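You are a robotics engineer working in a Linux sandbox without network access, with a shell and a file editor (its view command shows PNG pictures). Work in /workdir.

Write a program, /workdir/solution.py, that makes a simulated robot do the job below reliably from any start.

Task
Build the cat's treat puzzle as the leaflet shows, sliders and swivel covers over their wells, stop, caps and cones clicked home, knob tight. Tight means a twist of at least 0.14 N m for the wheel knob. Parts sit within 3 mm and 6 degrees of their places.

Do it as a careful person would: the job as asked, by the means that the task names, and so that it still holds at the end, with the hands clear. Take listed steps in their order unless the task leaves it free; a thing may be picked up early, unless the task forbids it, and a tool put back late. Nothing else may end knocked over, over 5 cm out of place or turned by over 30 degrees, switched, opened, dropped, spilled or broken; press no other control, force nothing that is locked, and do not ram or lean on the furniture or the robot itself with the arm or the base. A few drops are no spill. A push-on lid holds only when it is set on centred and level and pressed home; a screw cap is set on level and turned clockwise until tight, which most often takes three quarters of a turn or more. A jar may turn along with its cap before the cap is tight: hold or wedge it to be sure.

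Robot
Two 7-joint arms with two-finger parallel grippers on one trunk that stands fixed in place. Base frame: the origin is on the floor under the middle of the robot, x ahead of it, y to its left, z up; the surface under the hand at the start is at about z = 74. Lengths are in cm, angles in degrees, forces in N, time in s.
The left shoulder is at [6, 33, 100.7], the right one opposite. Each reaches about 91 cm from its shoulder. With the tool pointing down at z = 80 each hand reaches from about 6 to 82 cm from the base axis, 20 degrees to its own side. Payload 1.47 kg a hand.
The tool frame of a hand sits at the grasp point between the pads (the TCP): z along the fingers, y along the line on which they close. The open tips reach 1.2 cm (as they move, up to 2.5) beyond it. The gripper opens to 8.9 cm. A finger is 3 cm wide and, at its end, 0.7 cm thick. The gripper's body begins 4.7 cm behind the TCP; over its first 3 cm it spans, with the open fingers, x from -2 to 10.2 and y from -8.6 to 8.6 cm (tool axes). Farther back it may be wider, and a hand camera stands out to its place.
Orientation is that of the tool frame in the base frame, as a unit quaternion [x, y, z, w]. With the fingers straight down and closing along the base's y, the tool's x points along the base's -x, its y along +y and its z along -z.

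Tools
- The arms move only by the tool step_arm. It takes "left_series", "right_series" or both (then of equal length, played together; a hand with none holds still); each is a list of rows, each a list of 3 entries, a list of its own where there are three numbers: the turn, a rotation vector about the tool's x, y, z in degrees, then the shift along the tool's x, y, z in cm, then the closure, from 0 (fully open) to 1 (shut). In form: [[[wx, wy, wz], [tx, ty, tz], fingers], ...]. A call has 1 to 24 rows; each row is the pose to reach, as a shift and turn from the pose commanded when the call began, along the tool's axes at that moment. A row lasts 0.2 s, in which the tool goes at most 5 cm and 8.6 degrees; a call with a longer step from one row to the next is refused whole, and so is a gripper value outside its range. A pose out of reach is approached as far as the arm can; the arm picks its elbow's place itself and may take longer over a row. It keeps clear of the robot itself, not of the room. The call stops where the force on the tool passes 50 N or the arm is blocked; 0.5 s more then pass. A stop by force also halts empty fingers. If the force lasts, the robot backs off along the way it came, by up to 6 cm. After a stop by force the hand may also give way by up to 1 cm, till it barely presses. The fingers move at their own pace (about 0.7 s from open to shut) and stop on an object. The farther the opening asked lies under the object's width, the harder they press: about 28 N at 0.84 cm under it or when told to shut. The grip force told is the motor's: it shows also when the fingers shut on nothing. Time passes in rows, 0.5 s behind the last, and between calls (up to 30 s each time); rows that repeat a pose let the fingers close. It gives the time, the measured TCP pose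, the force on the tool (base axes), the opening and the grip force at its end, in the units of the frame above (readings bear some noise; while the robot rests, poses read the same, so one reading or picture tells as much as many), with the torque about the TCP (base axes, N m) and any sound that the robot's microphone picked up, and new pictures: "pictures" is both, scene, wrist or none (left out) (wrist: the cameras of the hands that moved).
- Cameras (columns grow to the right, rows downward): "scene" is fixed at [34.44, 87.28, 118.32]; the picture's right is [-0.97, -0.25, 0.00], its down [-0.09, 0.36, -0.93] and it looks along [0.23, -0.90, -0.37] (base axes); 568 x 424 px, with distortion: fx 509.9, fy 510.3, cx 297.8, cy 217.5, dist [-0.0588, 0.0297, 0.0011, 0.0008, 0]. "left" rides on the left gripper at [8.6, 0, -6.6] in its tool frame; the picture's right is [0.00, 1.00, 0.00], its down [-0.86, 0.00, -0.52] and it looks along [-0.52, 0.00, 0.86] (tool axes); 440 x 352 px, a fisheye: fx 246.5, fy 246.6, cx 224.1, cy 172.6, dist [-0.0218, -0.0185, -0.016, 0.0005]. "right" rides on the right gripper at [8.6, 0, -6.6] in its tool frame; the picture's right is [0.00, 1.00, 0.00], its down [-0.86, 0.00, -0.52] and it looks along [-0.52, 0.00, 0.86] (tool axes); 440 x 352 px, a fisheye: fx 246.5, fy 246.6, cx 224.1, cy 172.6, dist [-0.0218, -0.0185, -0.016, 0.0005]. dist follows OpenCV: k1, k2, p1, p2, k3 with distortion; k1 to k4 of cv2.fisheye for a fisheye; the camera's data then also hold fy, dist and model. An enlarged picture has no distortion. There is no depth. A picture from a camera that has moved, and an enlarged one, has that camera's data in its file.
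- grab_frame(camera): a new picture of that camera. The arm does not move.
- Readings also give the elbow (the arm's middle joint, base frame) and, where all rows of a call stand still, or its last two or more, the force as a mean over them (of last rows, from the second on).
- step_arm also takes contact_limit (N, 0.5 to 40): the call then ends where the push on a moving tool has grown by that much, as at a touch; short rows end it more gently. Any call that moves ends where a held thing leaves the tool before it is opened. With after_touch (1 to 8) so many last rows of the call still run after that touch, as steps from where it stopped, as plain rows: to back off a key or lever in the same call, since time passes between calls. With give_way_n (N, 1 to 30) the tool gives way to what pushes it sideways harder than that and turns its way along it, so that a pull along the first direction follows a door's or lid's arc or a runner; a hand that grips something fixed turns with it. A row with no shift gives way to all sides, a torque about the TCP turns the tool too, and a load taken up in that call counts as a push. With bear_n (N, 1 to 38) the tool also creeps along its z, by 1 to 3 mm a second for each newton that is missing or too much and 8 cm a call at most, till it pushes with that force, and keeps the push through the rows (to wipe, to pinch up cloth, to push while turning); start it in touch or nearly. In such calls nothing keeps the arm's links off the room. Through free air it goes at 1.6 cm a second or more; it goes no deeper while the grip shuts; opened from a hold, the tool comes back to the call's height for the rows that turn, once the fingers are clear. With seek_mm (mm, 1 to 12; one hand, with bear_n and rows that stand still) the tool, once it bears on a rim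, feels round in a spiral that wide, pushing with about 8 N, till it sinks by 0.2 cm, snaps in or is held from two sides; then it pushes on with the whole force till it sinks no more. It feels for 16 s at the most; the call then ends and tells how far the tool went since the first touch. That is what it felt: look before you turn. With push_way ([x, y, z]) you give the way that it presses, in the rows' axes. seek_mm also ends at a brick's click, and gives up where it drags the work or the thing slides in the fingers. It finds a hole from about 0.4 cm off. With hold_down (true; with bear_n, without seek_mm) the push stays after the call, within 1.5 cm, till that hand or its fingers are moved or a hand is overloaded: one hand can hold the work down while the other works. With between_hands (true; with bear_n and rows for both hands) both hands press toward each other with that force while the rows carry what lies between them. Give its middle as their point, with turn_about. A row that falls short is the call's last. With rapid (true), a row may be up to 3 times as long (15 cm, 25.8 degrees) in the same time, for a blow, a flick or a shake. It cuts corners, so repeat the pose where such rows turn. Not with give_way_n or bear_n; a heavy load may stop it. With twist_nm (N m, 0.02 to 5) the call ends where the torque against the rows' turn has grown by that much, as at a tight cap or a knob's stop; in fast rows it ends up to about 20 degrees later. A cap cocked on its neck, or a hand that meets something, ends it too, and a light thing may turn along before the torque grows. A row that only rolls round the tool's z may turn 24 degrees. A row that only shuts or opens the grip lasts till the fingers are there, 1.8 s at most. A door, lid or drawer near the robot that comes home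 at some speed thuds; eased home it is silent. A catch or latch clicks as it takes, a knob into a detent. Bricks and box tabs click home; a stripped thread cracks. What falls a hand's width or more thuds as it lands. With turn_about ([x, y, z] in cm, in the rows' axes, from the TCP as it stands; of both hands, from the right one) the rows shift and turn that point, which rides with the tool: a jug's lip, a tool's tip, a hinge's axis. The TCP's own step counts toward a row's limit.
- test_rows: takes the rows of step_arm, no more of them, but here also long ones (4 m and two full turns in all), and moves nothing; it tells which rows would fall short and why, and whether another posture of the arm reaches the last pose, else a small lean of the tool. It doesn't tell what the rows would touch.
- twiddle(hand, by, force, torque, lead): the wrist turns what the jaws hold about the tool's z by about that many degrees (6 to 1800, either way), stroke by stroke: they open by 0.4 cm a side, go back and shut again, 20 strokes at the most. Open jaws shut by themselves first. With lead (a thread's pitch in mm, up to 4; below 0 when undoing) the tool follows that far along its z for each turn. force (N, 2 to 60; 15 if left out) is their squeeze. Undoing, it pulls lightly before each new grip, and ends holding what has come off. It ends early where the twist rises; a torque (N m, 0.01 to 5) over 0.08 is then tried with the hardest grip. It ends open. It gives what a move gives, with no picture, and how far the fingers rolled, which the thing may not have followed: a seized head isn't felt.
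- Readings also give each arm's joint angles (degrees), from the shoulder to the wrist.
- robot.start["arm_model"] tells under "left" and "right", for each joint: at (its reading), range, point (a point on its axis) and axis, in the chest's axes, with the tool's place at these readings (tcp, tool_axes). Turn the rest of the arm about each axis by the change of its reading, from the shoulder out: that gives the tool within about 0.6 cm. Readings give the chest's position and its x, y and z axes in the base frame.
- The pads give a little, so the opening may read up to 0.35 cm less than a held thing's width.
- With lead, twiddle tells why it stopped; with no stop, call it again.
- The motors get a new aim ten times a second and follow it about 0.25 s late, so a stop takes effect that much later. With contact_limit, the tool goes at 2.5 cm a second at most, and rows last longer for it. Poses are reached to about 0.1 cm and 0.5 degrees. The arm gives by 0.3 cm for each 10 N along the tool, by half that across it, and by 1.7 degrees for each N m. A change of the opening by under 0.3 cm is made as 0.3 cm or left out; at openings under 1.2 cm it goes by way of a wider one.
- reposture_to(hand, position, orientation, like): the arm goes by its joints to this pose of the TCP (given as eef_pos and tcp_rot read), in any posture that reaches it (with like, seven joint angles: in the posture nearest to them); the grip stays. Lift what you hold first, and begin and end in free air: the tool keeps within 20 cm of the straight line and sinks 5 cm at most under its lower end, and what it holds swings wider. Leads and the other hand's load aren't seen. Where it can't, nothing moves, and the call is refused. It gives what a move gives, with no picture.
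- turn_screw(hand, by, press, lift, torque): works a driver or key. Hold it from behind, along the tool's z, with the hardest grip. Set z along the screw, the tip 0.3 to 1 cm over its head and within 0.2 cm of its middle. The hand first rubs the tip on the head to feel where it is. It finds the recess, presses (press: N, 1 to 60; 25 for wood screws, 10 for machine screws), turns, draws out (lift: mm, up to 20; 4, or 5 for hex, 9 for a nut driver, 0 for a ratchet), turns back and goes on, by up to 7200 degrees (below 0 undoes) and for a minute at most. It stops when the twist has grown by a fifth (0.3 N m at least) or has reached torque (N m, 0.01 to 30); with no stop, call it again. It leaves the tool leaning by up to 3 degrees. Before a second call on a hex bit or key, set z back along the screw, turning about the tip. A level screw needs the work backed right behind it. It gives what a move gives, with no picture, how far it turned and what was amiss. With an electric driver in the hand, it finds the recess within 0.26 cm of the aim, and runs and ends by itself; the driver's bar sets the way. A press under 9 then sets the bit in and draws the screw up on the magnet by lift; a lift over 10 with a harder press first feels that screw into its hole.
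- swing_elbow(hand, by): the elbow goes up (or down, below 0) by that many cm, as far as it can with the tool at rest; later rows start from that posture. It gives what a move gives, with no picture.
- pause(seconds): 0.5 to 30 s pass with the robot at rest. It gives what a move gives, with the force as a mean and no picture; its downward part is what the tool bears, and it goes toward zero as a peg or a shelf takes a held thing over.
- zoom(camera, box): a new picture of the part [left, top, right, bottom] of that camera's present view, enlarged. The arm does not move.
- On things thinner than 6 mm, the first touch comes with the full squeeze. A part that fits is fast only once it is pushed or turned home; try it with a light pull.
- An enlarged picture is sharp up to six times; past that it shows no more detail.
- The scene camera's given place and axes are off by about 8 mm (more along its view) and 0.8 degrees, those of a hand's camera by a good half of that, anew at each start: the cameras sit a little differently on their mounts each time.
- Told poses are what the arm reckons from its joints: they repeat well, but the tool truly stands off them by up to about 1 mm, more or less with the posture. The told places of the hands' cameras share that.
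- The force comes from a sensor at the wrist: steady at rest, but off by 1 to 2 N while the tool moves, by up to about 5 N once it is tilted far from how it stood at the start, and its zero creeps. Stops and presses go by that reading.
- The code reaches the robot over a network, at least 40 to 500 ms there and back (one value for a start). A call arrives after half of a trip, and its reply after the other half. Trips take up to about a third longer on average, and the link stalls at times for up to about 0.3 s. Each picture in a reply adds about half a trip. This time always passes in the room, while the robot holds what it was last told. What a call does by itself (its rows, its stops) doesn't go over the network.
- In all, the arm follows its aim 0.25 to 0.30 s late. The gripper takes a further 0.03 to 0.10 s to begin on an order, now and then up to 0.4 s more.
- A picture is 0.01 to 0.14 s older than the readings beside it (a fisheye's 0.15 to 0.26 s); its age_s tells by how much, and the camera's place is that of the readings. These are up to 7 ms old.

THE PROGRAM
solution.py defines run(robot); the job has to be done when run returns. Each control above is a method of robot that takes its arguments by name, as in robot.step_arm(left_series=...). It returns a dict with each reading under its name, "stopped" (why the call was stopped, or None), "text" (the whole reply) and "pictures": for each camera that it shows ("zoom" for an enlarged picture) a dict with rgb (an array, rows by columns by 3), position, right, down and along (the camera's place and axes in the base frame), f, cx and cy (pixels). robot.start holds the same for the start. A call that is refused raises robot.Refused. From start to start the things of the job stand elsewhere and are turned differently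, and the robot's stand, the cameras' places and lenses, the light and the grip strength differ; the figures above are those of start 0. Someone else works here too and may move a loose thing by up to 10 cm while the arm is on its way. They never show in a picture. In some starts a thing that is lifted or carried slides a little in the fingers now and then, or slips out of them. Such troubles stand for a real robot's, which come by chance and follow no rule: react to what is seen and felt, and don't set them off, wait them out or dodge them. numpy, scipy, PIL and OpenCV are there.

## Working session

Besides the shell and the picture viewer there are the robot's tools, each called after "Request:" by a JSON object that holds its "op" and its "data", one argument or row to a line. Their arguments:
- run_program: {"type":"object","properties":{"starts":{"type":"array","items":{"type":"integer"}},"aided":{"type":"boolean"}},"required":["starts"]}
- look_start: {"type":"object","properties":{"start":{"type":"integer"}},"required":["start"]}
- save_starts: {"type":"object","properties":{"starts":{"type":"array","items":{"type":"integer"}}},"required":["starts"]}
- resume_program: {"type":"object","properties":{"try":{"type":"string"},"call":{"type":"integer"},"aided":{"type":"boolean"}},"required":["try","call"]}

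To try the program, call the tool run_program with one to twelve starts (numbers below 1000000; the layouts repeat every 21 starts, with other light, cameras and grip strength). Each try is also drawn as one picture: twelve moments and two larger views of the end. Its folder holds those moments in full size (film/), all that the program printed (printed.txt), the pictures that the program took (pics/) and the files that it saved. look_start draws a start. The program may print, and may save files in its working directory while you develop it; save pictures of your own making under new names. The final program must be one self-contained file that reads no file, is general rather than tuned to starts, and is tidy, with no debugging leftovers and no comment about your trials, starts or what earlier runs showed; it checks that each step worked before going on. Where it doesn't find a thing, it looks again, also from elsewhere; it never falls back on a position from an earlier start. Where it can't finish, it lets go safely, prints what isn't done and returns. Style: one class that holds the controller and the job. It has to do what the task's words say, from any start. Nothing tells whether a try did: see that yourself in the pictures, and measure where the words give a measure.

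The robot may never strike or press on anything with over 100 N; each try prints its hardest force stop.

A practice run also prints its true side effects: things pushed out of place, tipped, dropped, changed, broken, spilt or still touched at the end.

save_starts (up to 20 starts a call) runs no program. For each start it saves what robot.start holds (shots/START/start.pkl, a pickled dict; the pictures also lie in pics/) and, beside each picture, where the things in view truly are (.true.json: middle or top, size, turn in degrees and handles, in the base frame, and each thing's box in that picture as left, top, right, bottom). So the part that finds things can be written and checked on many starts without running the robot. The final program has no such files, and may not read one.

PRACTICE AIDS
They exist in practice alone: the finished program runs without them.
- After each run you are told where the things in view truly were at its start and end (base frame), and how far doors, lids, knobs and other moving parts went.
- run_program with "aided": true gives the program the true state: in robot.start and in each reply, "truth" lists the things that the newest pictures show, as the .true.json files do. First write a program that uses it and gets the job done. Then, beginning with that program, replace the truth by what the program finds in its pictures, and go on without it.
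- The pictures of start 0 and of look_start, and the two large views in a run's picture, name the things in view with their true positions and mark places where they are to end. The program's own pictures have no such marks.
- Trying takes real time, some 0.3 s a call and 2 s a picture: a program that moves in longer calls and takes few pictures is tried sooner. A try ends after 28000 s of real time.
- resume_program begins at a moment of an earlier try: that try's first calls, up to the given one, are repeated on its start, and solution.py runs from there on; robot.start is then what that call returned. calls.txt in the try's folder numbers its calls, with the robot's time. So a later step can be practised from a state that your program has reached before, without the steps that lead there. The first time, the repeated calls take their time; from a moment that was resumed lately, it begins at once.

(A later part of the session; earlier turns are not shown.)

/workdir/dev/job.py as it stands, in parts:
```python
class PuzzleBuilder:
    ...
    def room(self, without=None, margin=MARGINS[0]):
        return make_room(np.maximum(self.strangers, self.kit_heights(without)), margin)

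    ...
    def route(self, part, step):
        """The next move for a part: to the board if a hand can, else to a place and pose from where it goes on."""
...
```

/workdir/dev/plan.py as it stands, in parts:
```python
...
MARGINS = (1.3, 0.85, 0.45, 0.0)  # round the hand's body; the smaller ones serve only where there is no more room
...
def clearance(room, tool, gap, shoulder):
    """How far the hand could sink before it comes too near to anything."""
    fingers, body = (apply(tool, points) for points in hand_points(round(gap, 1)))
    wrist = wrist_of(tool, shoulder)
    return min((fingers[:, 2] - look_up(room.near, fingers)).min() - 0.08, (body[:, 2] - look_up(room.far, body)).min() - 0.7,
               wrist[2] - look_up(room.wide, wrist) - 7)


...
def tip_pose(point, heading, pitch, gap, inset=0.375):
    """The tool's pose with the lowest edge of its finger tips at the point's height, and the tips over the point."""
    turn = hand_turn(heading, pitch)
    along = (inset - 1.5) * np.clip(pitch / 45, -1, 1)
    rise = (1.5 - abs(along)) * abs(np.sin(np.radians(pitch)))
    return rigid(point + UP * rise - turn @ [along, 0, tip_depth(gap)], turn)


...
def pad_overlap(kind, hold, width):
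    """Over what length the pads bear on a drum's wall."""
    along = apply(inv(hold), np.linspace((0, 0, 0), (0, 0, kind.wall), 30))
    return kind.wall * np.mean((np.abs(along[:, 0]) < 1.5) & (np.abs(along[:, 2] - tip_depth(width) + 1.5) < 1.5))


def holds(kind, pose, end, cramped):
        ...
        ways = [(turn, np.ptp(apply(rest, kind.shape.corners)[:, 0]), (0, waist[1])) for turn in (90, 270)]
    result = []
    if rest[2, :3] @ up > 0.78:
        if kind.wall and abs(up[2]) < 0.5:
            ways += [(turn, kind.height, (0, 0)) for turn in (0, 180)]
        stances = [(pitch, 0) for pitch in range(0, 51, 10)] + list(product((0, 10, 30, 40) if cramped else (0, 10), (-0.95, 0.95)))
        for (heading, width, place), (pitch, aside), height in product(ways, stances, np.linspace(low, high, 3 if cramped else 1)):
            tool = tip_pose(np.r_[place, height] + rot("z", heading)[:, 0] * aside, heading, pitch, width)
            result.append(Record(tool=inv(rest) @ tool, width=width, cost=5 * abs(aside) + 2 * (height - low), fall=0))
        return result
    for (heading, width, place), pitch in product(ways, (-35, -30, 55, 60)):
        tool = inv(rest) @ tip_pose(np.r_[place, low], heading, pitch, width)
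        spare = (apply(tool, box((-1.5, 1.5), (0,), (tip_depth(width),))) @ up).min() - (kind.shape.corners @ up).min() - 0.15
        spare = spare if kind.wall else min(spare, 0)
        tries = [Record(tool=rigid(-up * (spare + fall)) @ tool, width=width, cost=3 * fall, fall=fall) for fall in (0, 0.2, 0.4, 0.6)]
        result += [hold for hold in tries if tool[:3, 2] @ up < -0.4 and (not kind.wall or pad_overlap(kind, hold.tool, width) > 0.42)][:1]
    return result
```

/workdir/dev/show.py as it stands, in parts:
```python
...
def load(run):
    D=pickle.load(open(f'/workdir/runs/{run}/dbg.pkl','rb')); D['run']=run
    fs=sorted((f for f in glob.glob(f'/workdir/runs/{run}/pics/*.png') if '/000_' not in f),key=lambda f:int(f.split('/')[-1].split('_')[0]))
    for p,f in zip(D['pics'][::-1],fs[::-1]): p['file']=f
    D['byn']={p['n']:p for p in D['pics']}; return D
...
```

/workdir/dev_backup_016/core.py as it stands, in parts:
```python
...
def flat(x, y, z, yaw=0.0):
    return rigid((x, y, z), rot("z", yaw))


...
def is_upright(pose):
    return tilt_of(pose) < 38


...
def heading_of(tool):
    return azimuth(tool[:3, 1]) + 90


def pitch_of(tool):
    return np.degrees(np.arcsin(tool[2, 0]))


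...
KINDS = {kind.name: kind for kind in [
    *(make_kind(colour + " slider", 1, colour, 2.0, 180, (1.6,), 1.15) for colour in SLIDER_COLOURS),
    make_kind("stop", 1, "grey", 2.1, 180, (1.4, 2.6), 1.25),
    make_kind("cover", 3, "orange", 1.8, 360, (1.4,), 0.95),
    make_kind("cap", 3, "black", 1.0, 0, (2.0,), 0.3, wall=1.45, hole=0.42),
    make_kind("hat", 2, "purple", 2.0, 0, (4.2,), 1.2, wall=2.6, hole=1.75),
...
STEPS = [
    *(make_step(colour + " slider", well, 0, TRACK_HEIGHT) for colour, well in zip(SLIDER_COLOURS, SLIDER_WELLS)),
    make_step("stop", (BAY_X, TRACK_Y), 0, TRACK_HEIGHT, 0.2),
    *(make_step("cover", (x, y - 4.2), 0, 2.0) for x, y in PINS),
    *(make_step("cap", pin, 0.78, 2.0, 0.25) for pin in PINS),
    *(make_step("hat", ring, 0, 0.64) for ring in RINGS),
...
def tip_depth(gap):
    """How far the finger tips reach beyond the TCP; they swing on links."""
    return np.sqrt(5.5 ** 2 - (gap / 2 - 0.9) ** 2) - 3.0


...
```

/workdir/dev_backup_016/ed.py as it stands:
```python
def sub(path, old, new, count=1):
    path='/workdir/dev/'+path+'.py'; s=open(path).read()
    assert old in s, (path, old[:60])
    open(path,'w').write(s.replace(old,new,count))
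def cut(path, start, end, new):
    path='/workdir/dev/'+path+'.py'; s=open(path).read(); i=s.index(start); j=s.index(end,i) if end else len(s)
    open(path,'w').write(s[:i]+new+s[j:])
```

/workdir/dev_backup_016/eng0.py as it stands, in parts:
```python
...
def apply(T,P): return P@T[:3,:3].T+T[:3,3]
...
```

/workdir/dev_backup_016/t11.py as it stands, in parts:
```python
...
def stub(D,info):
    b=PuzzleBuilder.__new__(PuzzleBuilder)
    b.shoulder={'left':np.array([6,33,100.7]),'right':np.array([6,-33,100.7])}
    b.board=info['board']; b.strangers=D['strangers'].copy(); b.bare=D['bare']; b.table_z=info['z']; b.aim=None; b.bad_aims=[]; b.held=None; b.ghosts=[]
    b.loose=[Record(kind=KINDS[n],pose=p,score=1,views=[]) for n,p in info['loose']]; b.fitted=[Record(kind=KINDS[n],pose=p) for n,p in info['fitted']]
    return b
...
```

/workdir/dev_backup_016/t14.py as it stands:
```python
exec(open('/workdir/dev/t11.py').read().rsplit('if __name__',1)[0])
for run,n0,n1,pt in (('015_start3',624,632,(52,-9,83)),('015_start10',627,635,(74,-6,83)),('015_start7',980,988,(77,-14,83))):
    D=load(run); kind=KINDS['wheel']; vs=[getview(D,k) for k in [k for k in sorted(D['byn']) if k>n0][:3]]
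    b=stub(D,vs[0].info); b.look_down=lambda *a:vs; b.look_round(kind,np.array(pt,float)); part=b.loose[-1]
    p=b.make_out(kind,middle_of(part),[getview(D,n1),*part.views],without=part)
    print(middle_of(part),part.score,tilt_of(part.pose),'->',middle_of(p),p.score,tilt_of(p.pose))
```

```bash
cd /workdir; sed -n 471,940p dev/job.py
```

```text
        places, rest = self.free_spots(room, part.pose, goals[0][0]), settled(kind, part.pose)
        plans, head_down = [(direct.cost - 10, direct)] if direct else [], tilt_of(rest) > 170
        spins = range(0, 360, 90 if kind.period else 45) if head_down else [0]
        for spot in [] if head_down else places[:24]:
            first = self.transfer(kind, part.pose, turned(spot, righted(kind, rest)), room)
            second = first and (self.transfer(kind, first.end, goals, room) if tilt_of(first.end) < 8 else first)
            plans += [(first.cost + second.cost, first)] if second else []
            if len(plans) == 4:
                break
        if not is_upright(rest) and min([cost for cost, _ in plans], default=np.inf) > 26:
            for spot, spin in product(places[:3], spins):
                lying = resting(kind.shape, 125 if kind.period else 90, spin) if head_down else rest
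                for ends in turned(spot, lying)[::2]:
                    first = self.transfer(kind, part.pose, [ends], room)
                    second = first and self.transfer(kind, ends[0], turned(spot, righted(kind, lying)), room)
                    plans += [(first.cost + second.cost + 8, first)] if second else []
        for margin in MARGINS:
            if not plans or margin == MARGINS[0] and not is_upright(rest) and min(cost for cost, _ in plans) > 50:
                room = self.room(without=part, margin=margin)
                room.near = room.heights
                firsts = (self.transfer(kind, part.pose, turned(spot, settled(kind, part.pose, spin)), room, cramped=True)
                          for spot, spin in product(places[:2], spins))
                plans += [(first.cost + 45, first) for first in firsts if first and first.cost < 60]
        if not plans:
            self.doubt(part)
            raise RuntimeError(f"no hand can take the {kind.name} where it lies")
        return min(plans, key=lambda entry: entry[0])[1]

    # ------------------------------------------------------------ handling a part

    def stand_back(self, hand, tool):
        """Go to where the camera has a free view of what lies between the fingers at that pose."""
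        turns = [hand_turn(heading_of(tool), np.clip(pitch_of(tool), 0, 50))]
        turns += [hand_turn(self.bearing(hand, tool[:3, 3]), pitch) for pitch in range(0, 51, 10)]
        poses, room = [rigid(tool[:3, 3], turn) @ rigid((0, 0, -back)) for turn in turns for back in (6.5, 10, 14)], self.room()
        self.travel(hand, min(poses, key=lambda pose: max(62.5, stretch_of(pose, self.shoulder[hand])) - min(0, self.headroom(hand, room, pose))))

    def inspect(self, hand, part):
        """Measure a loose part's pose from near, and which end of a drum is up."""
        kind, point = part.kind, middle_of(part)
        view = self.close_view(hand, point, kind.shape.radius + 1.2)
        seen = self.make_out(kind, point, [view, *part.views], without=part)
        if seen.score < 0.62:
            self.doubt(part)
            raise RuntimeError(f"the {kind.name} is not where it was")
        if kind.hole and (shows_hole(view, kind, seen.pose) if is_upright(seen.pose) else seen.pose[:3, 2] @ part.pose[:3, 2] < 0):
            seen.pose = seen.pose @ rigid(UP * kind.height, rot("y", 180))
        part.pose, part.score = seen.pose, seen.score

    def forget(self, part):
        self.loose, self.fitted = ([other for other in parts if other is not part] for parts in (self.loose, self.fitted))

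    def lose(self, part):
        """Note that a part has to be looked for, round the place where it was."""
        on_board = any(other is part for other in self.fitted)
        self.missing = Record(kind=part.kind, pose=self.board @ part.pose if on_board else part.pose)
        self.forget(part)

    def doubt(self, part):
        """Give up on a loose part for now; a place where that has happened twice is passed over."""
        self.ghosts.append(part)
        self.lose(part)

    def grasp(self, part, plan):
        hand, tool = plan.hand, plan.start @ plan.hold
        self.set_gap(hand, plan.width + plan.play, rows=2 * (plan.play < APPROACH_GAP))
        self.travel(hand, raised(tool, 4))
        part.views = []
        if self.move(hand, tool, contact_limit=6):
            raise RuntimeError(f"the fingers met something over the {part.kind.name}")
        self.set_gap(hand, 0, rows=4)
        if not -0.45 < self.gap(hand) - plan.width < 0.25:
            raise RuntimeError(f"the fingers did not close on the {part.kind.name}")
        self.forget(part)
        self.held = Record(kind=part.kind, hand=hand, width=plan.width, pose=inv(plan.hold), lay=plan.start, step=None, zero=None)
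        self.clicked = False

    def pick(self, part, step):
        """Take a loose part in the hold that its next move needs, and give the plan for that move."""
        plan = self.route(part, step)
        for _ in range(3):
            hand, tool = plan.hand, plan.start @ plan.hold
            self.set_gap(hand, plan.width + 2 * APPROACH_GAP, rows=0)
            self.stand_back(hand, tool)
            self.inspect(hand, part)
            plan = self.route(part, step)
            if plan.hand == hand and norm((plan.start @ plan.hold - tool)[:3, 3]) < 3.5:
                break
        self.grasp(part, plan)
        self.shift(plan.hand, UP * 1.5, step=0.8)
        self.check_hold()
        return plan

    def check_hold(self):
        if abs(self.gap(self.held.hand) - self.held.width) > 0.6:
            raise RuntimeError(f"the {self.held.kind.name} has slipped from the fingers")

    def held_pose(self):
        return self.tool(self.held.hand) @ self.held.pose

    def push(self):
        """The force on the held part."""
        return self.force(self.held.hand) - self.held.zero

    def release(self):
        """Open the fingers, note where the part is left, and rise clear."""
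        held, pose, self.held = self.held, self.held_pose(), None
        if held.step:
            self.fitted.append(Record(kind=held.kind, pose=inv(self.board) @ pose, step=held.step, hand=held.hand,
                                      hold=inv(held.pose), fast=self.clicked or not held.step.rests_at))
        else:
            self.loose.append(Record(kind=held.kind, pose=pose, score=1.0, views=[]))
        self.set_gap(held.hand, held.width + RELEASE_GAP)
        self.shift(held.hand, UP * 4, step=1.5)

    def set_down(self, end, by_sight=True):
        """Put the held part on the table, to be taken anew."""
        hand = self.held.hand
        self.travel(hand, raised(end, 3.5) @ inv(self.held.pose))
        self.check_hold()
        if by_sight:
            self.see_held()
        self.move(hand, raised(end, 0.8) @ inv(self.held.pose), settle=0, contact_limit=5)
        self.move(hand, raised(end, -0.6) @ inv(self.held.pose), step=0.15, settle=0, contact_limit=3)
        self.check_hold()
        if (self.held_pose() - end)[2, 3] > 1.2:
            in_the_way = norm(GRID - end[:2, 3], axis=2).repeat(2, 0).repeat(2, 1) < 4
            self.strangers[in_the_way] = self.strangers[in_the_way].clip(self.table_z + 3, None)
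            raise RuntimeError(f"something lies where the {self.held.kind.name} was to be put down")
        self.release()

    def put_aside(self):
        """Put the held part on a free place, the same way up as it lay before."""
        hand, held, room = self.held.hand, self.held, self.room()
        self.shift(hand, UP * 4, step=1.0, contact_limit=15)
        rest = settled(held.kind, held.lay)
        ends = np.array([spot @ flat(0, 0, 0, turn) @ rest for spot in self.free_spots(room, self.tool(hand))[:40] for turn in range(0, 360, 30)])
        costs = self.effort(hand, ends @ inv(held.pose)) + np.arange(len(ends)) / 100
        for end in ends[np.argsort(costs)[:np.isfinite(costs).sum()]]:
            if clearance(room, raised(end, 1) @ inv(held.pose), held.width + RELEASE_GAP, self.shoulder[hand]) > 0:
                return self.set_down(end, by_sight=False)
        raise RuntimeError(f"there is no room to put the {held.kind.name} down")

    # ------------------------------------------------------------ fitting a part

    def align(self, place, height):
        """Look at the held part and the board, bring the one to that height over a pose on the other, and give by how much it was off."""
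        hand, corners = self.held.hand, self.held.kind.shape.corners
        self.check_hold()
        close = self.see_held(height)
        self.see_board(hand, self.wide_view(hand), close)
        goal = self.board @ raised(place, height)
        room = self.room()
        room.near = room.heights
        if clearance(room, self.board @ place @ inv(self.held.pose), self.held.width + RELEASE_GAP, self.shoulder[hand]) < -0.35:
            raise RuntimeError(f"the fingers would be in the way of the {self.held.kind.name}")
        miss = norm((apply(goal, corners) - apply(self.held_pose(), corners))[:, :2], axis=1).max()
        if miss > 1.5:
            self.travel(hand, raised(goal, 1) @ inv(self.held.pose))
        elif self.move(hand, goal @ inv(self.held.pose), contact_limit=8):
            raise RuntimeError(f"something is in the way of the {self.held.kind.name}")
        return miss

    def lower(self, step, place):
        """Lower the held part onto a pose on the board, giving way sideways where it catches.

        Gives whether it went in, and how far beside its middle (along the board's y) it met the board.
        """
        hand = self.held.hand

        def left():
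            return (inv(self.board) @ self.held_pose())[2, 3] - place[2, 3] - step.rests_at

        def roll():
            return self.torque(hand, self.held_pose()[:3, 3]) @ self.board[:3, 0]

        self.held.zero, unloaded = self.force(hand), roll()
        for _ in range(7):
            if self.push()[2] < 1.5:
                self.shift(hand, -UP * (left() + 0.7), step=0.2, contact_limit=4)
                aim = self.tool(hand)[:3, 3]
            self.check_hold()
            if self.push()[2] > step.kind.bears or left() < 0.22 and step.kind.form != "knob":
                break
            way = self.push() * [0.02, 0.02, 0] - UP * 0.2
            self.shift(hand, way)
            aim = aim + way
        beside = 100 * (roll() - unloaded) / max(self.push()[2], 3)
        if norm(self.push()) > 2:
            self.shift(hand, self.tool(hand)[:3, 3] - aim)
        return left() < 0.22, beside

    def insert(self, step, place):
        """Put the held part in at a pose on the board; if it does not go in, try off the rail that it met, or close by."""
        hand, height = self.held.hand, step.entry - place[2, 3] + 0.5
        self.travel(hand, self.board @ raised(place, height + 1.1) @ inv(self.held.pose))
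        self.align(place, height)
        offset = np.array([0, -0.04 * (step.kind.form == "cover"), 0])  # a cover that catches on its pin tips its eye away from its handle
        for next_offset in 0.12 * np.array([(0, 0, 0), (0, 1, 0), (0, -1, 0), (1, 0, 0), (-1, 0, 0), (0, 0, 0)]):
            aim = rigid(offset) @ place
            for _ in range(4):
                if self.align(aim, height) < 0.15:
                    break
            went_in, beside = self.lower(step, aim)
            if went_in:
                self.held.step = step
                return
            if step.kind.form == "cover":
                raise RuntimeError("the cover has met its pin and tipped in the fingers")
            on_rail = step.kind.form in ("slider", "stop") and abs(beside) > 1
            offset = np.array([next_offset[0], offset[1] - 0.09 * np.sign(beside), 0]) if on_rail else next_offset
            self.move(hand, self.board @ raised(rigid(offset) @ place, height) @ inv(self.held.pose), step=0.5)
        raise RuntimeError(f"the {step.kind.name} does not go in")

    def grip_anew(self):
        """Let the held part settle on the board, and take it again."""
        self.set_gap(self.held.hand, self.held.width + RELEASE_GAP, rows=2)
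        self.held.zero = self.force(self.held.hand)
        self.set_gap(self.held.hand, 0)
        self.check_hold()

    def guide(self, step):
        """Move the held part along its track or about its pin to its place, flat on the board and giving way where it rubs."""
        hand, goal, slides = self.held.hand, self.board @ step.pose, step.kind.form == "slider"
        along, stuck = self.board[:3, 0] * slides, True
        for _ in range(10):
            if stuck:
                self.grip_anew()
            self.shift(hand, (self.push() - along * (self.push() @ along)) * GIVE - UP * 0.04 * stuck)
            pose = self.held_pose()
            way = along * (along @ (goal - pose)[:3, 3])
            turn = 0 if slides else wrap(azimuth(goal[:3, 0]) - azimuth(pose[:3, 0]))
            share = 1 / max(1, norm(way) / 5.5, abs(turn) / 15)
            stuck = bool(self.swing(hand, apply(pose, step.kind.pivot), turn * share, way * share, contact_limit=4.5))
            if share == 1 and not stuck:
                return
        raise RuntimeError(f"the {step.kind.name} sticks")

    def press(self, part):
        """Press a part from above with the shut finger tips, ever harder and without a sideways push, until it clicks."""
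        hand, tool = part.hand, self.board @ part.pose @ part.hold
        over = tip_pose(apply(self.board @ part.step.pose, UP * (part.kind.height + 1)), heading_of(tool), pitch_of(tool), 0, inset=0.1)
        if norm((self.tool(hand) - over)[:2, 3]) > 2:
            self.travel(hand, raised(over, 3))
        self.shift(hand, UP * max(0, over[2, 3] + 0.5 - self.tool(hand)[2, 3]))
        self.set_gap(hand, 0)
        self.move(hand, over)
        zero, sunk, self.clicked = self.force(hand), np.zeros(3), False
        down = -UP - 0.25 * rot("z", self.bearing(hand, over[:3, 3]))[:, 0]  # the arm gives outward as well as upward
        self.shift(hand, -UP * 1.5, step=0.15, contact_limit=4)
        for _ in range(12):
            push = self.force(hand) - zero
            if self.clicked or push[2] > 45.5:
                break
            way = push * [0.02, 0.02, 0] + down * min(0.5, (48 - push[2]) / 28)
            sunk += way
            if self.shift(hand, way, step=0.2):
                sunk[:] = 0
                break
        self.move(hand, rigid(-sunk) @ self.tool(hand), rigid(2 * UP - sunk) @ self.tool(hand), step=0.7)
        part.fast = self.clicked
        if not part.fast:
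            raise RuntimeError(f"the {part.kind.name} does not click home")

    def stroke_ends(self, axis):
        """How far the hand can turn the held knob either way."""
        hand, room, start, shoulder = self.held.hand, self.room(), self.tool(self.held.hand), self.shoulder[self.held.hand]

        def is_easy(pose):
            return strain(pose, shoulder) < 1.5 + 2 * strain(start, shoulder) and clearance(room, raised(pose, -0.9), 4, shoulder) > -0.3

        ends = []
        for way in (1, -1):
            poses = list(takewhile(is_easy, (swung(start, axis, way * angle) for angle in range(6, 73, 6))))
            while poses and "every row is in reach" not in self.call("test_rows", **{hand + "_series": self.rows(hand, start, poses)})["text"]:
                poses = poses[:-2]
            ends.append(6 * way * len(poses))
        return ends

    def screw(self):
        """Turn the held knob clockwise about its upright axis, stroke by stroke, until its twist shows that it is tight."""
        hand, centre = self.held.hand, self.held.pose[:3, 3] * [1, 0, 1]

        def axis():
            return apply(self.tool(hand), centre)

        first, last = self.stroke_ends(axis())
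        self.held.zero, zero = self.force(hand), self.torque(hand, axis())[2]
        self.shift(hand, -UP * 0.12)
        angle, turned, twists = 0, 0, [0, 0]
        while turned < 9 * 360 and first > last:
            if angle <= last:
                self.set_gap(hand, self.held.width + 1, rows=2)
                self.swing(hand, axis(), first - angle, np.zeros(3))
                angle, self.held.zero, zero = first, self.force(hand), self.torque(hand, axis())[2]
                self.set_gap(hand, 0)
            turn = min(angle - last, 30 if twists[-1] < 0.07 else max(1.5, 100 * (TIGHT + 0.03 - twists[-1])))
            push = self.push() * [1, 1, 0]
            relief = push * GIVE * max(0, 1 - 2 / (norm(push) + 1e-9))
            self.swing(hand, axis(), -turn, relief - UP * turn * THREAD_PITCH / 360)
            self.check_hold()
            angle, turned = angle - turn, turned + turn
            twists.append(self.torque(hand, axis())[2] - zero)
            if min(twists[-2:]) > TIGHT:
                self.clicked = True
                return
        raise RuntimeError("the knob does not get tight")

    def locate(self, view, part):
        """Measure a fitted part's pose on the board, and tell whether it shows there."""
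        blockers = [(BOARD, self.board), *self.blockers(without=part)]
        height = part.step.pose[2, 3] + part.step.rests_at * (not part.fast)
        start = self.board @ flat(*part.pose[:2, 3], height, azimuth(part.pose[:3, 0]))
        sigma = (0.4, 0.4, 0.05 if part.fast else 0.3, 0.5, 0.5, 5)
        result = refit(view, part.kind.shape, start, sigma, [(0, 0, -8), (0, 0, 8)], blockers=blockers, enough=0.7)
        if result.share > 0.45:
            part.pose = inv(self.board) @ result.pose
        return result.share > 0.45

    def look_at(self, part):
        """Measure a fitted part from near; if it is not there, see whether it has moved along its track or about its pin."""
        hand, kind, goal = part.hand, part.kind, part.step.pose
        self.set_gap(hand, 7, rows=0)
        self.stand_back(hand, self.board @ part.pose @ part.hold)
        close = self.close_view(hand, apply(self.board @ part.pose, kind.shape.centre), kind.shape.radius + 1.5)
        wide = self.wide_view(hand)
        self.see_board(hand, wide, close)
        if self.locate(close, part):
            return
        ways = {"slider": [flat(x, TRACK_Y, 0) for x in np.arange(-12, BAY_X + 0.5, 0.5)],
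                "cover": [swung(goal, apply(goal, kind.pivot), turn) for turn in range(0, 360, 8)]}.get(kind.form, [goal])
        matches = [colour_match(wide, kind, self.board @ pose, self.blockers(without=part)) for pose in ways]
        if max(matches) > 0.5:
            part.pose = ways[np.argmax(matches)]
        else:
            self.lose(part)
        raise RuntimeError(f"the {kind.name} is not where it was left")

    def take_again(self, part):
        """Take hold of a fitted part so that it can be brought to its place or turned."""
        pose = self.board @ part.pose
        ways = min(self.goals(part.step), key=lambda ways: angle_between(ways[0], pose))
        plan = self.transfer(part.kind, pose, [ways[part.kind.form == "slider":]], self.room(without=part))
        if not plan:
            raise RuntimeError(f"no hand can take the {part.kind.name} on the board")
        self.grasp(part, plan)
        self.held.step = part.step

    # ------------------------------------------------------------ the job

    def fetch(self, step):
        """Get a part for the step into a hand, upright and held so that it can go in, and give its pose on the board."""
        kind = step.kind
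        for _ in range(8):
            if not any(part.kind is kind for part in self.loose):
                self.survey(sought=kind if self.strangers is not None else None)
            parts = [part for part in self.loose if part.kind is kind]
            if not parts:
                self.ghosts = []
                break
            plan = self.pick(max(parts, key=lambda part: part.score + is_upright(part.pose) + 2 * look_up(self.under_board(), middle_of(part))), step)
            if plan.final:
                return inv(self.board) @ plan.end
            self.set_down(plan.end)
        raise RuntimeError(f"no {kind.name} could be fetched")

    def fitted_part(self, step):
        return next((part for part in self.fitted if part.step is step), None)

    def finish_held(self, step):
        if step.kind.form == "knob":
            self.screw()
        elif step.kind.form == "slider" or not is_in_place(step, inv(self.board) @ self.held_pose()) and step.kind.form == "cover":
            self.guide(step)
        self.release()

    def carry_out(self, step):
        """Fit a part and make it fast, then look at it and set it right until it sits as it should."""
        if not self.fitted_part(step):
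            self.insert(step, self.fetch(step))
            self.finish_held(step)
            if not self.fitted_part(step).fast:
                self.press(self.fitted_part(step))
        for _ in range(4):
            part = self.fitted_part(step)
            self.look_at(part)
            placed = is_in_place(step, part.pose)
            if placed and part.fast:
                return
            if step.kind.form in ("slider", "cover") or placed and step.kind.form == "knob":
                self.take_again(part)
                self.finish_held(step)
            elif placed:
                self.press(part)
        if step.kind.form not in ("slider", "cover") and not (part.fast and step.rests_at):
            self.lose(part)
        raise RuntimeError(f"the {step.kind.name} is not in its place")

    def let_go(self):
        """Get the hands empty and clear."""
        if self.held:
            self.call("pause", seconds=1)
            if self.held.step:
                self.release()
            elif self.gap(self.held.hand) > 0.3:
                self.put_aside()
            else:
                self.missing, self.held = Record(kind=self.held.kind, pose=self.held_pose()), None
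        for hand in HANDS:
            if self.tool(hand)[2, 3] < self.table_z + 9:
                if self.closure[hand] == 1 and self.gap(hand) > 0.3:
                    self.set_gap(hand, self.gap(hand) + RELEASE_GAP)
                self.shift(hand, UP * 4, step=1.5)

    def recover(self, step, thorough):
        """After a trouble, let go and look again at whatever may have changed."""
        aim = self.aim
        self.let_go()
        if self.strangers is None:
            return
        if aim and look_up(cv2.dilate(self.under_board(), disc(4)), aim.tool[:3, 3]) and not self.missing:
            self.look_over_board()
        if self.missing:
            self.look_round(self.missing.kind, middle_of(self.missing))
            thorough |= self.is_short_of(self.missing.kind)
            self.missing = None
        if thorough:
            self.survey(sought=step.kind)

    def do(self, step):
        """Carry out one step of the leaflet, beginning anew after each trouble; tell whether it is done."""
        self.bad_aims = []
        for attempt in range(10):
            try:
                if attempt:
                    self.recover(step, thorough=attempt == 5)
                self.carry_out(step)
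                return True
            except (RuntimeError, ValueError, self.robot.Refused) as trouble:
                print(f"Trouble with the {step.kind.name}: {trouble}.")
                self.bad_aims += [self.aim] if self.aim else []
        return False

    def review(self):
        """Look over the built puzzle from above, and give the steps whose parts do not show in their places."""
        views = self.look_over_board()
        self.see_board(None, *views)
        parts = map(self.fitted_part, STEPS)
        return [part.step for part in parts if not (self.locate(views[int(part.step.pose[0, 3] > 0)], part) and is_in_place(part.step, part.pose))]

    def build(self):
        for hand in HANDS:
            self.park(hand)
        undone = list(dropwhile(self.do, STEPS))
        if not undone:
            doubtful = STEPS
            with suppress(RuntimeError, ValueError, self.robot.Refused):
                doubtful = self.review()
            undone = [step for step in doubtful if not self.do(step)]
        with suppress(RuntimeError, ValueError, self.robot.Refused):
            self.let_go()
        for hand in HANDS:
            self.park(hand)
        print("Not done: " + ", ".join(step.kind.name for step in undone) if undone else "The puzzle is built.")
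```

```bash
cd /workdir; cat dev/t14.py; cat dev/t17.py; cat dev/run_part.py; cat dev/build.sh; cat dev/debug.py | head -120
```

```text
# plans for the first stock of some runs
exec(open('/workdir/dev/t11.py').read().rsplit('if __name__',1)[0])
for run in sys.argv[1:]:
    D=load(run); info=next(p for p in D['pics'] if len(p['loose'])>15); b=stub(D,info); out=[]
    for st in STEPS:
        ps=[p for p in b.loose if p.kind is st.kind]
        if ps:
            part=ps[0]
            for k in range(4):
                p=b.route(part,st); out.append('%s%s%.0f'%(st.kind.form[:2] if k==0 else '>',p.hand[0].upper(),p.cost))
                if p.final: break
                part.pose=raised(p.end,74-apply(p.end,st.kind.shape.corners)[:,2].min())
            b.forget(part)
        b.fitted.append(Record(kind=st.kind,pose=st.pose,step=st))
    print(run[-7:],' '.join(out),flush=True)
exec(open('/workdir/dev/t11.py').read().rsplit('if __name__',1)[0])
from scipy.spatial import cKDTree
for run,pt in (('017_start9',None),('017_start12',(84.4,32.6))):
    D=load(run); info=next(p for p in D['pics'] if len(p['loose'])>10); b=stub(D,info); sh=b.shoulder['left']
    p=np.r_[pt or (87.65,26.97),75.15]; H=b.strangers-74
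    ij=np.argwhere(H>1); xy=GRID[0,0]-CELL/2+(ij+.5)*FINE_CELL; h=H[tuple(ij.T)]; near=norm(xy-p[:2],axis=1)<22; xy,h=xy[near],h[near]
    pts=np.vstack([np.c_[xy[h>=z],np.full((h>=z).sum(),74+z)] for z in np.arange(1,30,.5)]); T=cKDTree(pts)
    print(run)
    for pitch in range(10,61,5):
        row=[]
        for hd in range(-70,41,10):
            t=tip_pose(p,hd,pitch,1.6); s=strain(t,sh); d=T.query(apply(t,np.vstack(hand_points(2.4))))[0].min()
            row.append('%4.1f/%-3.0f'%(d,min(s,99)) if np.isfinite(s) and d>.25 else '   .    ')
        print(pitch,' '.join(row))
def run(robot):
    S=instrument(robot); b=PuzzleBuilder(robot); t=time.time()
    try:
        for hand in HANDS: b.park(hand)
        b.survey(); b.wide_view('left'); print(len(b.loose))
        for st in STEPS:
            for p in [p for p in b.loose if p.kind is st.kind and middle_of(p)[0]>86 and not hasattr(p,'done')]:
                p.done=1
                try:
                    plan=b.pick(p,st)
                    if plan.final: b.put_aside()
                    else: b.set_down(plan.end)
                    print(p.kind.name,middle_of(p).round(),'ok')
                except RuntimeError as e: print(p.kind.name,middle_of(p).round(),e); b.let_go()
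    except Exception: S.say(traceback.format_exc()); print('CRASH')
    finally:
        S.say('END calls',S.n,'real %.0f cpu %.0f'%(time.time()-t,time.process_time())); dump(S,b)
#!/bin/sh
# build.sh run-file
cd /workdir; cat dev/core.py dev/find.py dev/plan.py dev/job.py "$@" > solution.py
python3 -c "import ast;ast.parse(open('/workdir/solution.py').read())"


# ================= development only
import pickle, time, traceback
def instrument(robot):
    LOG=open('log.txt','w'); S=Record(n=0,depth=0,pics=[],fits=[],arm=[])
    def say(*a):
        print(' '*S.depth+' '.join(str(x) for x in a),file=LOG,flush=True)
    def v3(v,n=2): return '['+' '.join('%.*f'%(n,x) for x in v)+']'
    def d6(d): return v3(d[:3])+v3(np.degrees(d[3:]),1)
    P=PuzzleBuilder
    oc=P.call
    def call(self,name,**a):
        S.n+=1
        try: r=oc(self,name,**a)
        except Exception as e:
            say('#%d'%S.n,name,'REFUSED',e); raise
        if name=='test_rows':
            say(' #%d'%S.n,'test_rows',len(a.get('left_series') or a.get('right_series')),repr(r['text'])[:600],[k for k in r if not k.startswith(('left','right'))]); return r
        extra=[l for l in r['text'].split('\n') if l.strip() and not l.startswith(('left_','right_','chest','time')) and 'allow' not in l and 'picture' not in l and 'stops so far' not in l and name!='swing_elbow' or 'leant' in l]
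        hand=a.get('hand') or ('left' if 'left_series' in a else 'right')
        S.arm.append((S.n,name,hand,self.state['time_s'],self.state[hand+'_joint angles'],self.state[hand+'_elbow'],self.state[hand+'_eef_pos']))
        if abs(self.state[hand+'_elbow'][1])>50 or name=='swing_elbow': say('  elbow #%d'%S.n,name[:5],hand,v3(self.state[hand+'_elbow'],0),v3(self.state[hand+'_joint angles'],0))
        opts={k:v for k,v in a.items() if not k.endswith('series') and k not in('position','orientation','like','hand')}
        st=r.get('stopped') or ''
        extra=[l for l in extra if not (st and st[:30] in l)]
        if 'changed by as much' in st: st='TOUCH'
        if name not in('zoom','grab_frame') and (st or extra or (opts and name not in('reposture_to','swing_elbow')) or norm(self.force(hand))>7):
            t=self.tool(hand)
            say(' #%d'%S.n,hand[0],name[:4],' '.join('%s=%s'%(k[:7],v) for k,v in opts.items()),v3(t[:3,3]),'F',v3(self.state[hand+'_contact_force'],1),'Tz %.2f'%self.state[hand+'_torque'][2],'gap %.2f'%self.gap(hand),st[:200],' / '.join(extra)[:300])
        return r
    P.call=call
    ov=P.view
    def view(self,hand,picture):
        v=ov(self,hand,picture); v.n=S.n
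        S.pics.append(dict(n=S.n,hand=hand,picture={k:x for k,x in picture.items() if k!='rgb'},tool=v.tool,gap=self.gap(hand),mount=self.mount[hand],wood=self.wood[hand],board=self.board,
            held=self.held and (self.held.kind.name,self.held.pose),fitted=[(p.kind.name,p.pose) for p in self.fitted],loose=[(p.kind.name,p.pose) for p in self.loose],z=self.table_z))
        return v
    P.view=view
    def wrap_(name,before=None,after=None):
        if not hasattr(P,name): return
        f=getattr(P,name)
        def g(self,*a,**k):
            m=before(self,*a,**k) if before else None
            try: r=f(self,*a,**k)
            except Exception as e:
                if not getattr(e,'told',0): say('!!',name,'#%d'%S.n,repr(e)); e.told=1
                raise
            if after: after(self,m,r,*a,**k)
            return r
        setattr(P,name,g)
    def joints(b,h): return v3(b.state[h+'_joint angles'],0)
    def pitch(t): return np.degrees(np.arcsin(t[2,0]))
    wrap_('do',lambda b,s:say('==',s.kind.name,'#%d t=%.0f'%(S.n,b.state['time_s'])))
    wrap_('calibrate',None,lambda b,m,r,h,v:say('calib',h,'z %.2f'%r,d6(difference(b.mount[h]@rigid(CAMERA),rigid(CAMERA))),v3(b.board[:3,3])))
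    wrap_('take_stock',None,lambda b,m,r,*a:say('stock',len(b.loose),' '.join('%s(%.0f,%.0f)%.2f'%(p.kind.name[:3],*middle_of(p)[:2],p.score) for p in b.loose)))
    wrap_('make_out',None,lambda b,m,r,k,p,vs,**kw:len(vs)>1 and r.score>.45 and say('   make_out',[getattr(v,'n',0) for v in vs],k.name,v3(p,0),'->',v3(middle_of(r),1),'tilt %.0f score %.2f'%(tilt_of(r.pose),r.score)))
    wrap_('inspect',lambda b,h,p:middle_of(p),lambda b,m,r,h,p:say(' inspect #%d'%S.n,h,v3(middle_of(p)),'moved',v3(middle_of(p)-m),'score %.2f tilt %.0f'%(p.score,tilt_of(p.pose))))
    wrap_('pick',None,lambda b,m,r,*a:say(' picked',r.hand,'final' if r.final else 'relay'+v3(r.end[:2,3],0),'pitch %.0f cost %.1f gap %.2f'%(pitch(b.tool(r.hand)),r.cost,b.gap(r.hand)),joints(b,r.hand)))
    def last(name):
        f=[f for f in S.fits[-40:] if (f[1]=='board')==(name=='board') and S.n-f[0][0]<2]
        return 'sh %.2f/%d x%d'%(max(x[3] for x in f),f[-1][4],len(f)) if f else ''
    wrap_('see_held',lambda b,*a:b.held.pose,lambda b,m,r,*a:say(' held #%d'%r.n,d6(difference(b.held.pose,m)),last('p')))
    wrap_('see_board',lambda b,*a:b.board,lambda b,m,r,*a:say(' board #%d'%S.n,d6(difference(b.board,m,m[:3,:3])),'z %.2f'%b.board[2,3],last('board')))
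    wrap_('lower',lambda b,*a:(b.tool(b.held.hand),S.n),lambda b,m,r,s,p:say(' LOWERED',s.kind.name,r[0],'beside %.1f'%r[1],'left %.2f'%((inv(b.board)@b.held_pose())[2,3]-p[2,3]),'calls',S.n-m[1],'gave(tool)',v3(((b.tool(b.held.hand)-m[0])[:3,3]@hand_turn(heading_of(m[0]),0))[:2]),'board',v3(((b.tool(b.held.hand)-m[0])[:3,3]@b.board[:3,:3])[:2]),'pitch %.0f'%pitch(m[0]),joints(b,b.held.hand)))
    def sw_after(b,m,r,h,point,deg,way,**k):
        if b.held and b.held.kind.form=='knob' and b.held.step:
            if deg<0:
                S.turned-=deg; tw=b.torque(h,point)[2]
                if abs(tw-S.tz)>.05 or norm(b.push())>6 or r: say('   twist #%d turned %.0f by %.1f %.3f'%(S.n,S.turned,deg,tw-S.tz),'F',v3(b.push(),1),'gap %.2f'%b.gap(h),r or '')
            else: S.tz=b.torque(h,point)[2]
    wrap_('swing',None,sw_after)
    def sc_before(b):
        S.turned=0; S.tz=b.torque(b.held.hand,b.held_pose()[:3,3])[2]; say(' >> screw #%d'%S.n); return b.held_pose()
    wrap_('screw',sc_before,lambda b,m,r:say(' SCREWED #%d turned %.0f'%(S.n,S.turned),v3((b.held_pose()-m)[:3,3])))
    wrap_('stroke_ends',None,lambda b,m,r,*a:say('  stroke ends',r))
    wrap_('locate',None,lambda b,m,r,v,p,*a:say(' CHECK #%d'%v.n,p.kind.name,d6(difference(p.pose,p.step.pose)),r,last('p')))
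    wrap_('look_round',lambda b,k,p:(say(' look_round #%d'%S.n,k.name,v3(p,0)),len(b.loose))[1],lambda b,m,r,*a:say(' found',' '.join('%s%s%.2f/%.0f'%(p.kind.name[:3],v3(middle_of(p),1),p.score,tilt_of(p.pose)) for p in b.loose[m:])))
    wrap_('park',lambda b,h:norm(b.tool(h)[:2,3]-(36,40*SIDE[h]))>2 and joints(b,h),lambda b,m,r,h:m and say(' parked',h,m))
    for n in ('review','take_again','put_aside','recover','look_over_board','survey','grip_anew'): wrap_(n,lambda b,*a,n=n,**k:say(' >>',n,'#%d'%S.n))
    for n in ('travel','route','align','press','guide','look_at','set_down','insert','grasp','fetch','carry_out'): wrap_(n)
    of=globals()['fit']
    def fit_(views,shape,*a,**k):
        r=of(views,shape,*a,**k)
        name='board' if shape is BOARD else next((n for n,s in SHAPES.items() if s is shape),'hand')
        S.fits.append(([getattr(v,'n',-1) for v in views],name,r.pose,r.share,r.seen)); return r
    globals()['fit']=fit_
    def hole_(view,kind,pose):
        radii = 0.7 * kind.hole, (kind.hole + kind.widths[0] / 2) / 2
        inner, outer = (sample(view.rgb, project(view, apply(pose, circle(0, 0, kind.height, radius)))[None])[0].sum(1) for radius in radii)
        r=oh(view,kind,pose); say('  hole',kind.name,'%.2f'%np.median(inner / (outer + 0.01)),r); return r
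    oh=globals()['shows_hole']; globals()['shows_hole']=hole_
    S.say=say
    return S
def dump(S,b):
    pickle.dump(dict(arm=S.arm,pics=S.pics,fits=S.fits,mount=b.mount,board=b.board,strangers=b.strangers,bare=b.bare),open('dbg.pkl','wb'))
```

```bash
cd /workdir; sed -n 1,40p dev/t11.py; cat > dev/t18.py <<'E'
exec(open('/workdir/dev/t11.py').read().rsplit('if __name__',1)[0])
def ov(kind,hold,width):
    top=kind.wall or kind.height-0.2
    along = apply(inv(hold), np.linspace((0, 0, 0), (0, 0, top), 60))
    return top * np.mean((np.abs(along[:, 0]) < 1.5) & (np.abs(along[:, 2] - tip_depth(width) + 1.5) < 1.5))
for name in ('blue slider','stop','cover','cap','hat','cone','wheel','knob'):
    k=KINDS[name]; low,high=k.floor,(k.wall or k.height)-0.7
    print(name)
    for pitch,aside in [(0,0),(30,0),(50,0)]+list(product((0,10,30,40),(-.95,.95))):
        print('  ',pitch,aside,['%.2f'%ov(k,tip_pose(np.r_[aside,0,h],0,pitch,k.widths[0]),k.widths[0]) for h in np.linspace(low,high,3)],end='')
    print()
E
python3 dev/t18.py
```

```text
# replay of look_round searches: t11.py run:n ...
exec(open('/workdir/dev/show.py').read().split("if __name__")[0])
import re
def stub(D,info):
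    b=PuzzleBuilder.__new__(PuzzleBuilder)
    b.shoulder={'left':np.array([6,33,100.7]),'right':np.array([6,-33,100.7])}
    b.board=info['board']; b.strangers=D['strangers'].copy(); b.bare=D['bare']; b.table_z=info['z']; b.aim=None; b.bad_aims=[]; b.held=None; b.ghosts=[]
    b.loose=[Record(kind=KINDS[n],pose=p,score=1,views=[]) for n,p in info['loose']]; b.fitted=[Record(kind=KINDS[n],pose=p) for n,p in info['fitted']]
    return b
if __name__=='__main__':
  ims=[];L=[];DD={}
  for a in sys.argv[1:]:
    run,ns=a.split(':'); run=run.replace('_','_start'); D=load(run); log=open(f'/workdir/runs/{run}/log.txt').read()
    for n in ns.split(','):
        n,name,pt=next(m.groups() for m in re.finditer(r'look_round #(\d+) ([a-z ]+) \[(.*)\]',log) if int(m[1])>=int(n)); n=int(n); pt=np.array(pt.split(),float); kind=KINDS[name]
        vs=[getview(D,k) for k in sorted(D['byn']) if k>n][:3] if False else [getview(D,k) for k in [k for k in sorted(D['byn']) if k>n][:3]]
        b=stub(D,vs[0].info); b.look_down=lambda *a:vs; c=len(b.loose); res=[]
        om=b.make_out
        def mo(*a,**k):
            r=om(*a,**k); res.append(r); return r
        b.make_out=mo; t=time.time(); b.look_round(kind,pt)
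        f=lambda p:'%s%.2f/%.0f'%(middle_of(p).round(1),p.score,tilt_of(p.pose))
        print(run[-7:],n,name,'%.0fs'%(time.time()-t),'FOUND',[f(p) for p in b.loose[c:]],'others',[f(p) for p in sorted(res,key=lambda p:-p.score)[:3] if p.score>.4 and all(norm(middle_of(p)-middle_of(q))>1.5 for q in b.loose[c:])],flush=True)
        p=(b.loose[c:] or [max(res,key=lambda p:p.score)])[0]; m=middle_of(p)
        for v in (p.views*2)[:2]:
            im=overlay(v,[(kind.shape,p.pose,(0,255,0))],22/pixels_per_cm(v,m),crop=(m,130)); ims.append(im if im.size else np.zeros((9,9,3),np.uint8)); L.append('%s %d %.2f'%(run[-2:],n,p.score))
  montage(ims,6,labels=L)
blue slider
   0 0 ['1.23', '0.87', '0.52']   30 0 ['0.87', '0.52', '0.16']   50 0 ['0.95', '0.59', '0.24']   0 -0.95 ['1.23', '0.87', '0.52']   0 0.95 ['1.23', '0.87', '0.52']   10 -0.95 ['0.83', '0.48', '0.12']   10 0.95 ['1.19', '0.83', '0.48']   30 -0.95 ['0.32', '0.00', '0.00']   30 0.95 ['0.71', '0.36', '0.00']   40 -0.95 ['0.12', '0.00', '0.00']   40 0.95 ['0.56', '0.20', '0.00']
stop
   0 0 ['1.15', '0.83', '0.52']   30 0 ['0.75', '0.44', '0.16']   50 0 ['0.83', '0.56', '0.24']   0 -0.95 ['1.15', '0.83', '0.52']   0 0.95 ['1.15', '0.83', '0.52']   10 -0.95 ['0.75', '0.44', '0.12']   10 0.95 ['1.07', '0.75', '0.48']   30 -0.95 ['0.24', '0.00', '0.00']   30 0.95 ['0.63', '0.32', '0.00']   40 -0.95 ['0.04', '0.00', '0.00']   40 0.95 ['0.48', '0.16', '0.00']
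cover
   0 0 ['1.24', '0.88', '0.51']   30 0 ['0.88', '0.51', '0.15']   50 0 ['0.95', '0.58', '0.22']   0 -0.95 ['1.24', '0.88', '0.51']   0 0.95 ['1.24', '0.88', '0.51']   10 -0.95 ['0.88', '0.51', '0.15']   10 0.95 ['1.20', '0.84', '0.47']   30 -0.95 ['0.33', '0.00', '0.00']   30 0.95 ['0.73', '0.36', '0.00']   40 -0.95 ['0.15', '0.00', '0.00']   40 0.95 ['0.58', '0.22', '0.00']
cap
   0 0 ['1.14', '0.92', '0.70']   30 0 ['0.77', '0.56', '0.34']   50 0 ['0.87', '0.63', '0.41']   0 -0.95 ['1.14', '0.92', '0.70']   0 0.95 ['1.14', '0.92', '0.70']   10 -0.95 ['0.77', '0.53', '0.31']   10 0.95 ['1.09', '0.87', '0.65']   30 -0.95 ['0.24', '0.02', '0.00']   30 0.95 ['0.63', '0.41', '0.19']   40 -0.95 ['0.05', '0.00', '0.00']   40 0.95 ['0.48', '0.27', '0.02']
hat
   0 0 ['1.39', '1.04', '0.69']   30 0 ['1.04', '0.69', '0.35']   50 0 ['1.13', '0.78', '0.43']   0 -0.95 ['1.39', '1.04', '0.69']   0 0.95 ['1.39', '1.04', '0.69']   10 -0.95 ['1.04', '0.69', '0.35']   10 0.95 ['1.34', '1.00', '0.65']   30 -0.95 ['0.48', '0.13', '0.00']   30 0.95 ['0.87', '0.56', '0.22']   40 -0.95 ['0.30', '0.00', '0.00']   40 0.95 ['0.74', '0.39', '0.04']
cone
   0 0 ['1.45', '1.08', '0.71']   30 0 ['1.08', '0.71', '0.34']   50 0 ['1.17', '0.80', '0.43']   0 -0.95 ['1.45', '1.08', '0.71']   0 0.95 ['1.45', '1.08', '0.71']   10 -0.95 ['1.05', '0.71', '0.34']   10 0.95 ['1.39', '1.02', '0.65']   30 -0.95 ['0.52', '0.15', '0.00']   30 0.95 ['0.93', '0.56', '0.19']   40 -0.95 ['0.34', '0.00', '0.00']   40 0.95 ['0.77', '0.40', '0.03']
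wheel
   0 0 ['0.90', '0.70', '0.51']   30 0 ['0.55', '0.35', '0.16']   50 0 ['0.63', '0.43', '0.23']   0 -0.95 ['0.90', '0.70', '0.51']   0 0.95 ['0.90', '0.70', '0.51']   10 -0.95 ['0.51', '0.31', '0.12']   10 0.95 ['0.86', '0.67', '0.47']   30 -0.95 ['0.00', '0.00', '0.00']   30 0.95 ['0.39', '0.20', '0.00']   40 -0.95 ['0.00', '0.00', '0.00']   40 0.95 ['0.23', '0.04', '0.00']
knob
   0 0 ['1.28', '0.99', '0.69']   30 0 ['0.93', '0.64', '0.32']   50 0 ['1.01', '0.72', '0.43']   0 -0.95 ['1.28', '0.99', '0.69']   0 0.95 ['1.28', '0.99', '0.69']   10 -0.95 ['0.91', '0.61', '0.32']   10 0.95 ['1.25', '0.96', '0.64']   30 -0.95 ['0.37', '0.08', '0.00']   30 0.95 ['0.77', '0.48', '0.19']   40 -0.95 ['0.19', '0.00', '0.00']   40 0.95 ['0.64', '0.32', '0.03']
```

```bash
cd /workdir; python3 - <<'E'
exec(open('/workdir/dev/ed.py').read())
sub('plan','''    """Over what length the pads bear on a drum's wall."""
    along = apply(inv(hold), np.linspace((0, 0, 0), (0, 0, kind.wall), 30))
    return kind.wall * np.mean(''','''    """Over what length the pads bear on a drum's wall or on an upright handle."""
    length = kind.wall or kind.height - 0.2
    along = apply(inv(hold), np.linspace((0, 0, 0), (0, 0, length), 30))
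    return length * np.mean(''')
sub('plan','''fall=0))
        return result
''','''fall=0))
        return [hold for hold in result if not (kind.wall or is_upright(rest)) or pad_overlap(kind, hold.tool, hold.width) > 0.35]
''')
E
cat > dev/t19.py <<'E'
exec(open('/workdir/dev/t11.py').read().rsplit('if __name__',1)[0])
for run,name,pt in (('017_start9','blue slider',None),('018_start9','blue slider',None),('017_start12','red slider',(84.4,32.6))):
    D=load(run); info=next(p for p in D['pics'] if len(p['loose'])>10); b=stub(D,info)
    part=next(p for p in b.loose if p.kind.name==name)
    if pt: part.pose=flat(*pt,74)
    st=next(s for s in STEPS if s.kind is part.kind); t=time.time()
    try:
        p=b.route(part,st); tool=p.start@p.hold
        print(run,p.hand,'cost %.1f'%p.cost,(tool-part.pose)[:3,3].round(2),'hd %.0f pitch %.0f'%(heading_of(tool),pitch_of(tool)),'ov %.2f'%pad_overlap(part.kind,p.hold,p.width),[round(clearance(b.room(part,m),tool,2.4,b.shoulder[p.hand]),1) for m in MARGINS],'%.0fs'%(time.time()-t))
    except RuntimeError as e: print(run,e)
E
sh dev/build.sh dev/debug.py dev/run_part.py; python3 dev/t19.py; python3 dev/t17.py
```

```text
017_start9 left cost 10.5 [-0.74  0.39  4.03] hd -28 pitch 40 ov 0.95 [np.float64(-12.5), np.float64(-10.3), np.float64(1.0), np.float64(1.0)] 2s
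018_start9 left cost 10.6 [-0.75  0.39  4.03] hd -28 pitch 40 ov 0.95 [np.float64(-12.5), np.float64(-10.3), np.float64(0.6), np.float64(1.1)] 2s
017_start12 left cost 19.4 [-0.77 -0.34  4.03] hd 24 pitch 40 ov 0.95 [np.float64(-7.1), np.float64(-4.9), np.float64(1.0), np.float64(1.0)] 2s
017_start9
10    .        .        .        .        .        .        .        .        .        .        .        .    
15    .        .        .        .        .        .        .        .        .        .        .        .    
20    .        .        .        .        .        .        .        .        .        .        .        .    
25    .        .        .        .        .        .        .        .        .        .        .        .    
30    .        .        .        .        .        .        .        .        .        .        .        .    
35    .        .        .        .      0.3/4      .        .        .        .        .        .        .    
40    .        .        .        .      0.6/5      .        .        .        .        .        .        .    
45    .        .        .        .      0.4/16   0.4/29     .        .        .        .        .        .    
50    .        .        .        .      0.4/44   0.6/68     .        .        .        .        .        .    
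55    .        .        .        .        .      1.0/99     .        .        .        .        .        .    
60    .        .        .        .        .      1.4/99   0.4/99     .        .        .        .        .    
017_start12
10    .        .        .        .        .        .        .        .        .        .        .        .    
15    .        .        .        .        .        .        .        .        .        .        .        .    
20    .        .        .        .        .        .        .        .        .        .        .        .    
25    .        .        .        .        .        .        .        .        .        .        .        .    
30    .        .        .        .        .        .        .        .        .        .        .        .    
35    .        .        .        .        .        .        .        .        .      0.5/4    0.3/3      .    
40    .        .        .        .        .        .        .        .      0.5/27   0.8/18   0.4/8      .    
45    .        .        .        .        .        .        .        .      0.9/65   1.0/49   0.7/28     .    
50    .        .        .        .        .        .        .      0.6/99   1.0/99   1.3/96   0.7/63     .    
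55    .        .        .        .        .        .        .      0.8/99   1.1/99   1.4/99   0.6/99     .    
60    .        .        .        .        .        .      0.3/99   0.9/99   1.2/99   1.4/99   0.4/99     .    
```

```bash
cd /workdir; grep -n "pad_overlap" dev/plan.py; sh dev/build.sh dev/debug.py dev/run_part.py; tail -3 solution.py
```

```text
116:def pad_overlap(kind, hold, width):
146:        return [hold for hold in result if not (kind.wall or is_upright(rest)) or pad_overlap(kind, hold.tool, hold.width) > 0.35]
152:        result += [hold for hold in tries if tool[:3, 2] @ up < -0.4 and (not kind.wall or pad_overlap(kind, hold.tool, width) > 0.42)][:1]
    except Exception: S.say(traceback.format_exc()); print('CRASH')
    finally:
        S.say('END calls',S.n,'real %.0f cpu %.0f'%(time.time()-t,time.process_time())); dump(S,b)
```

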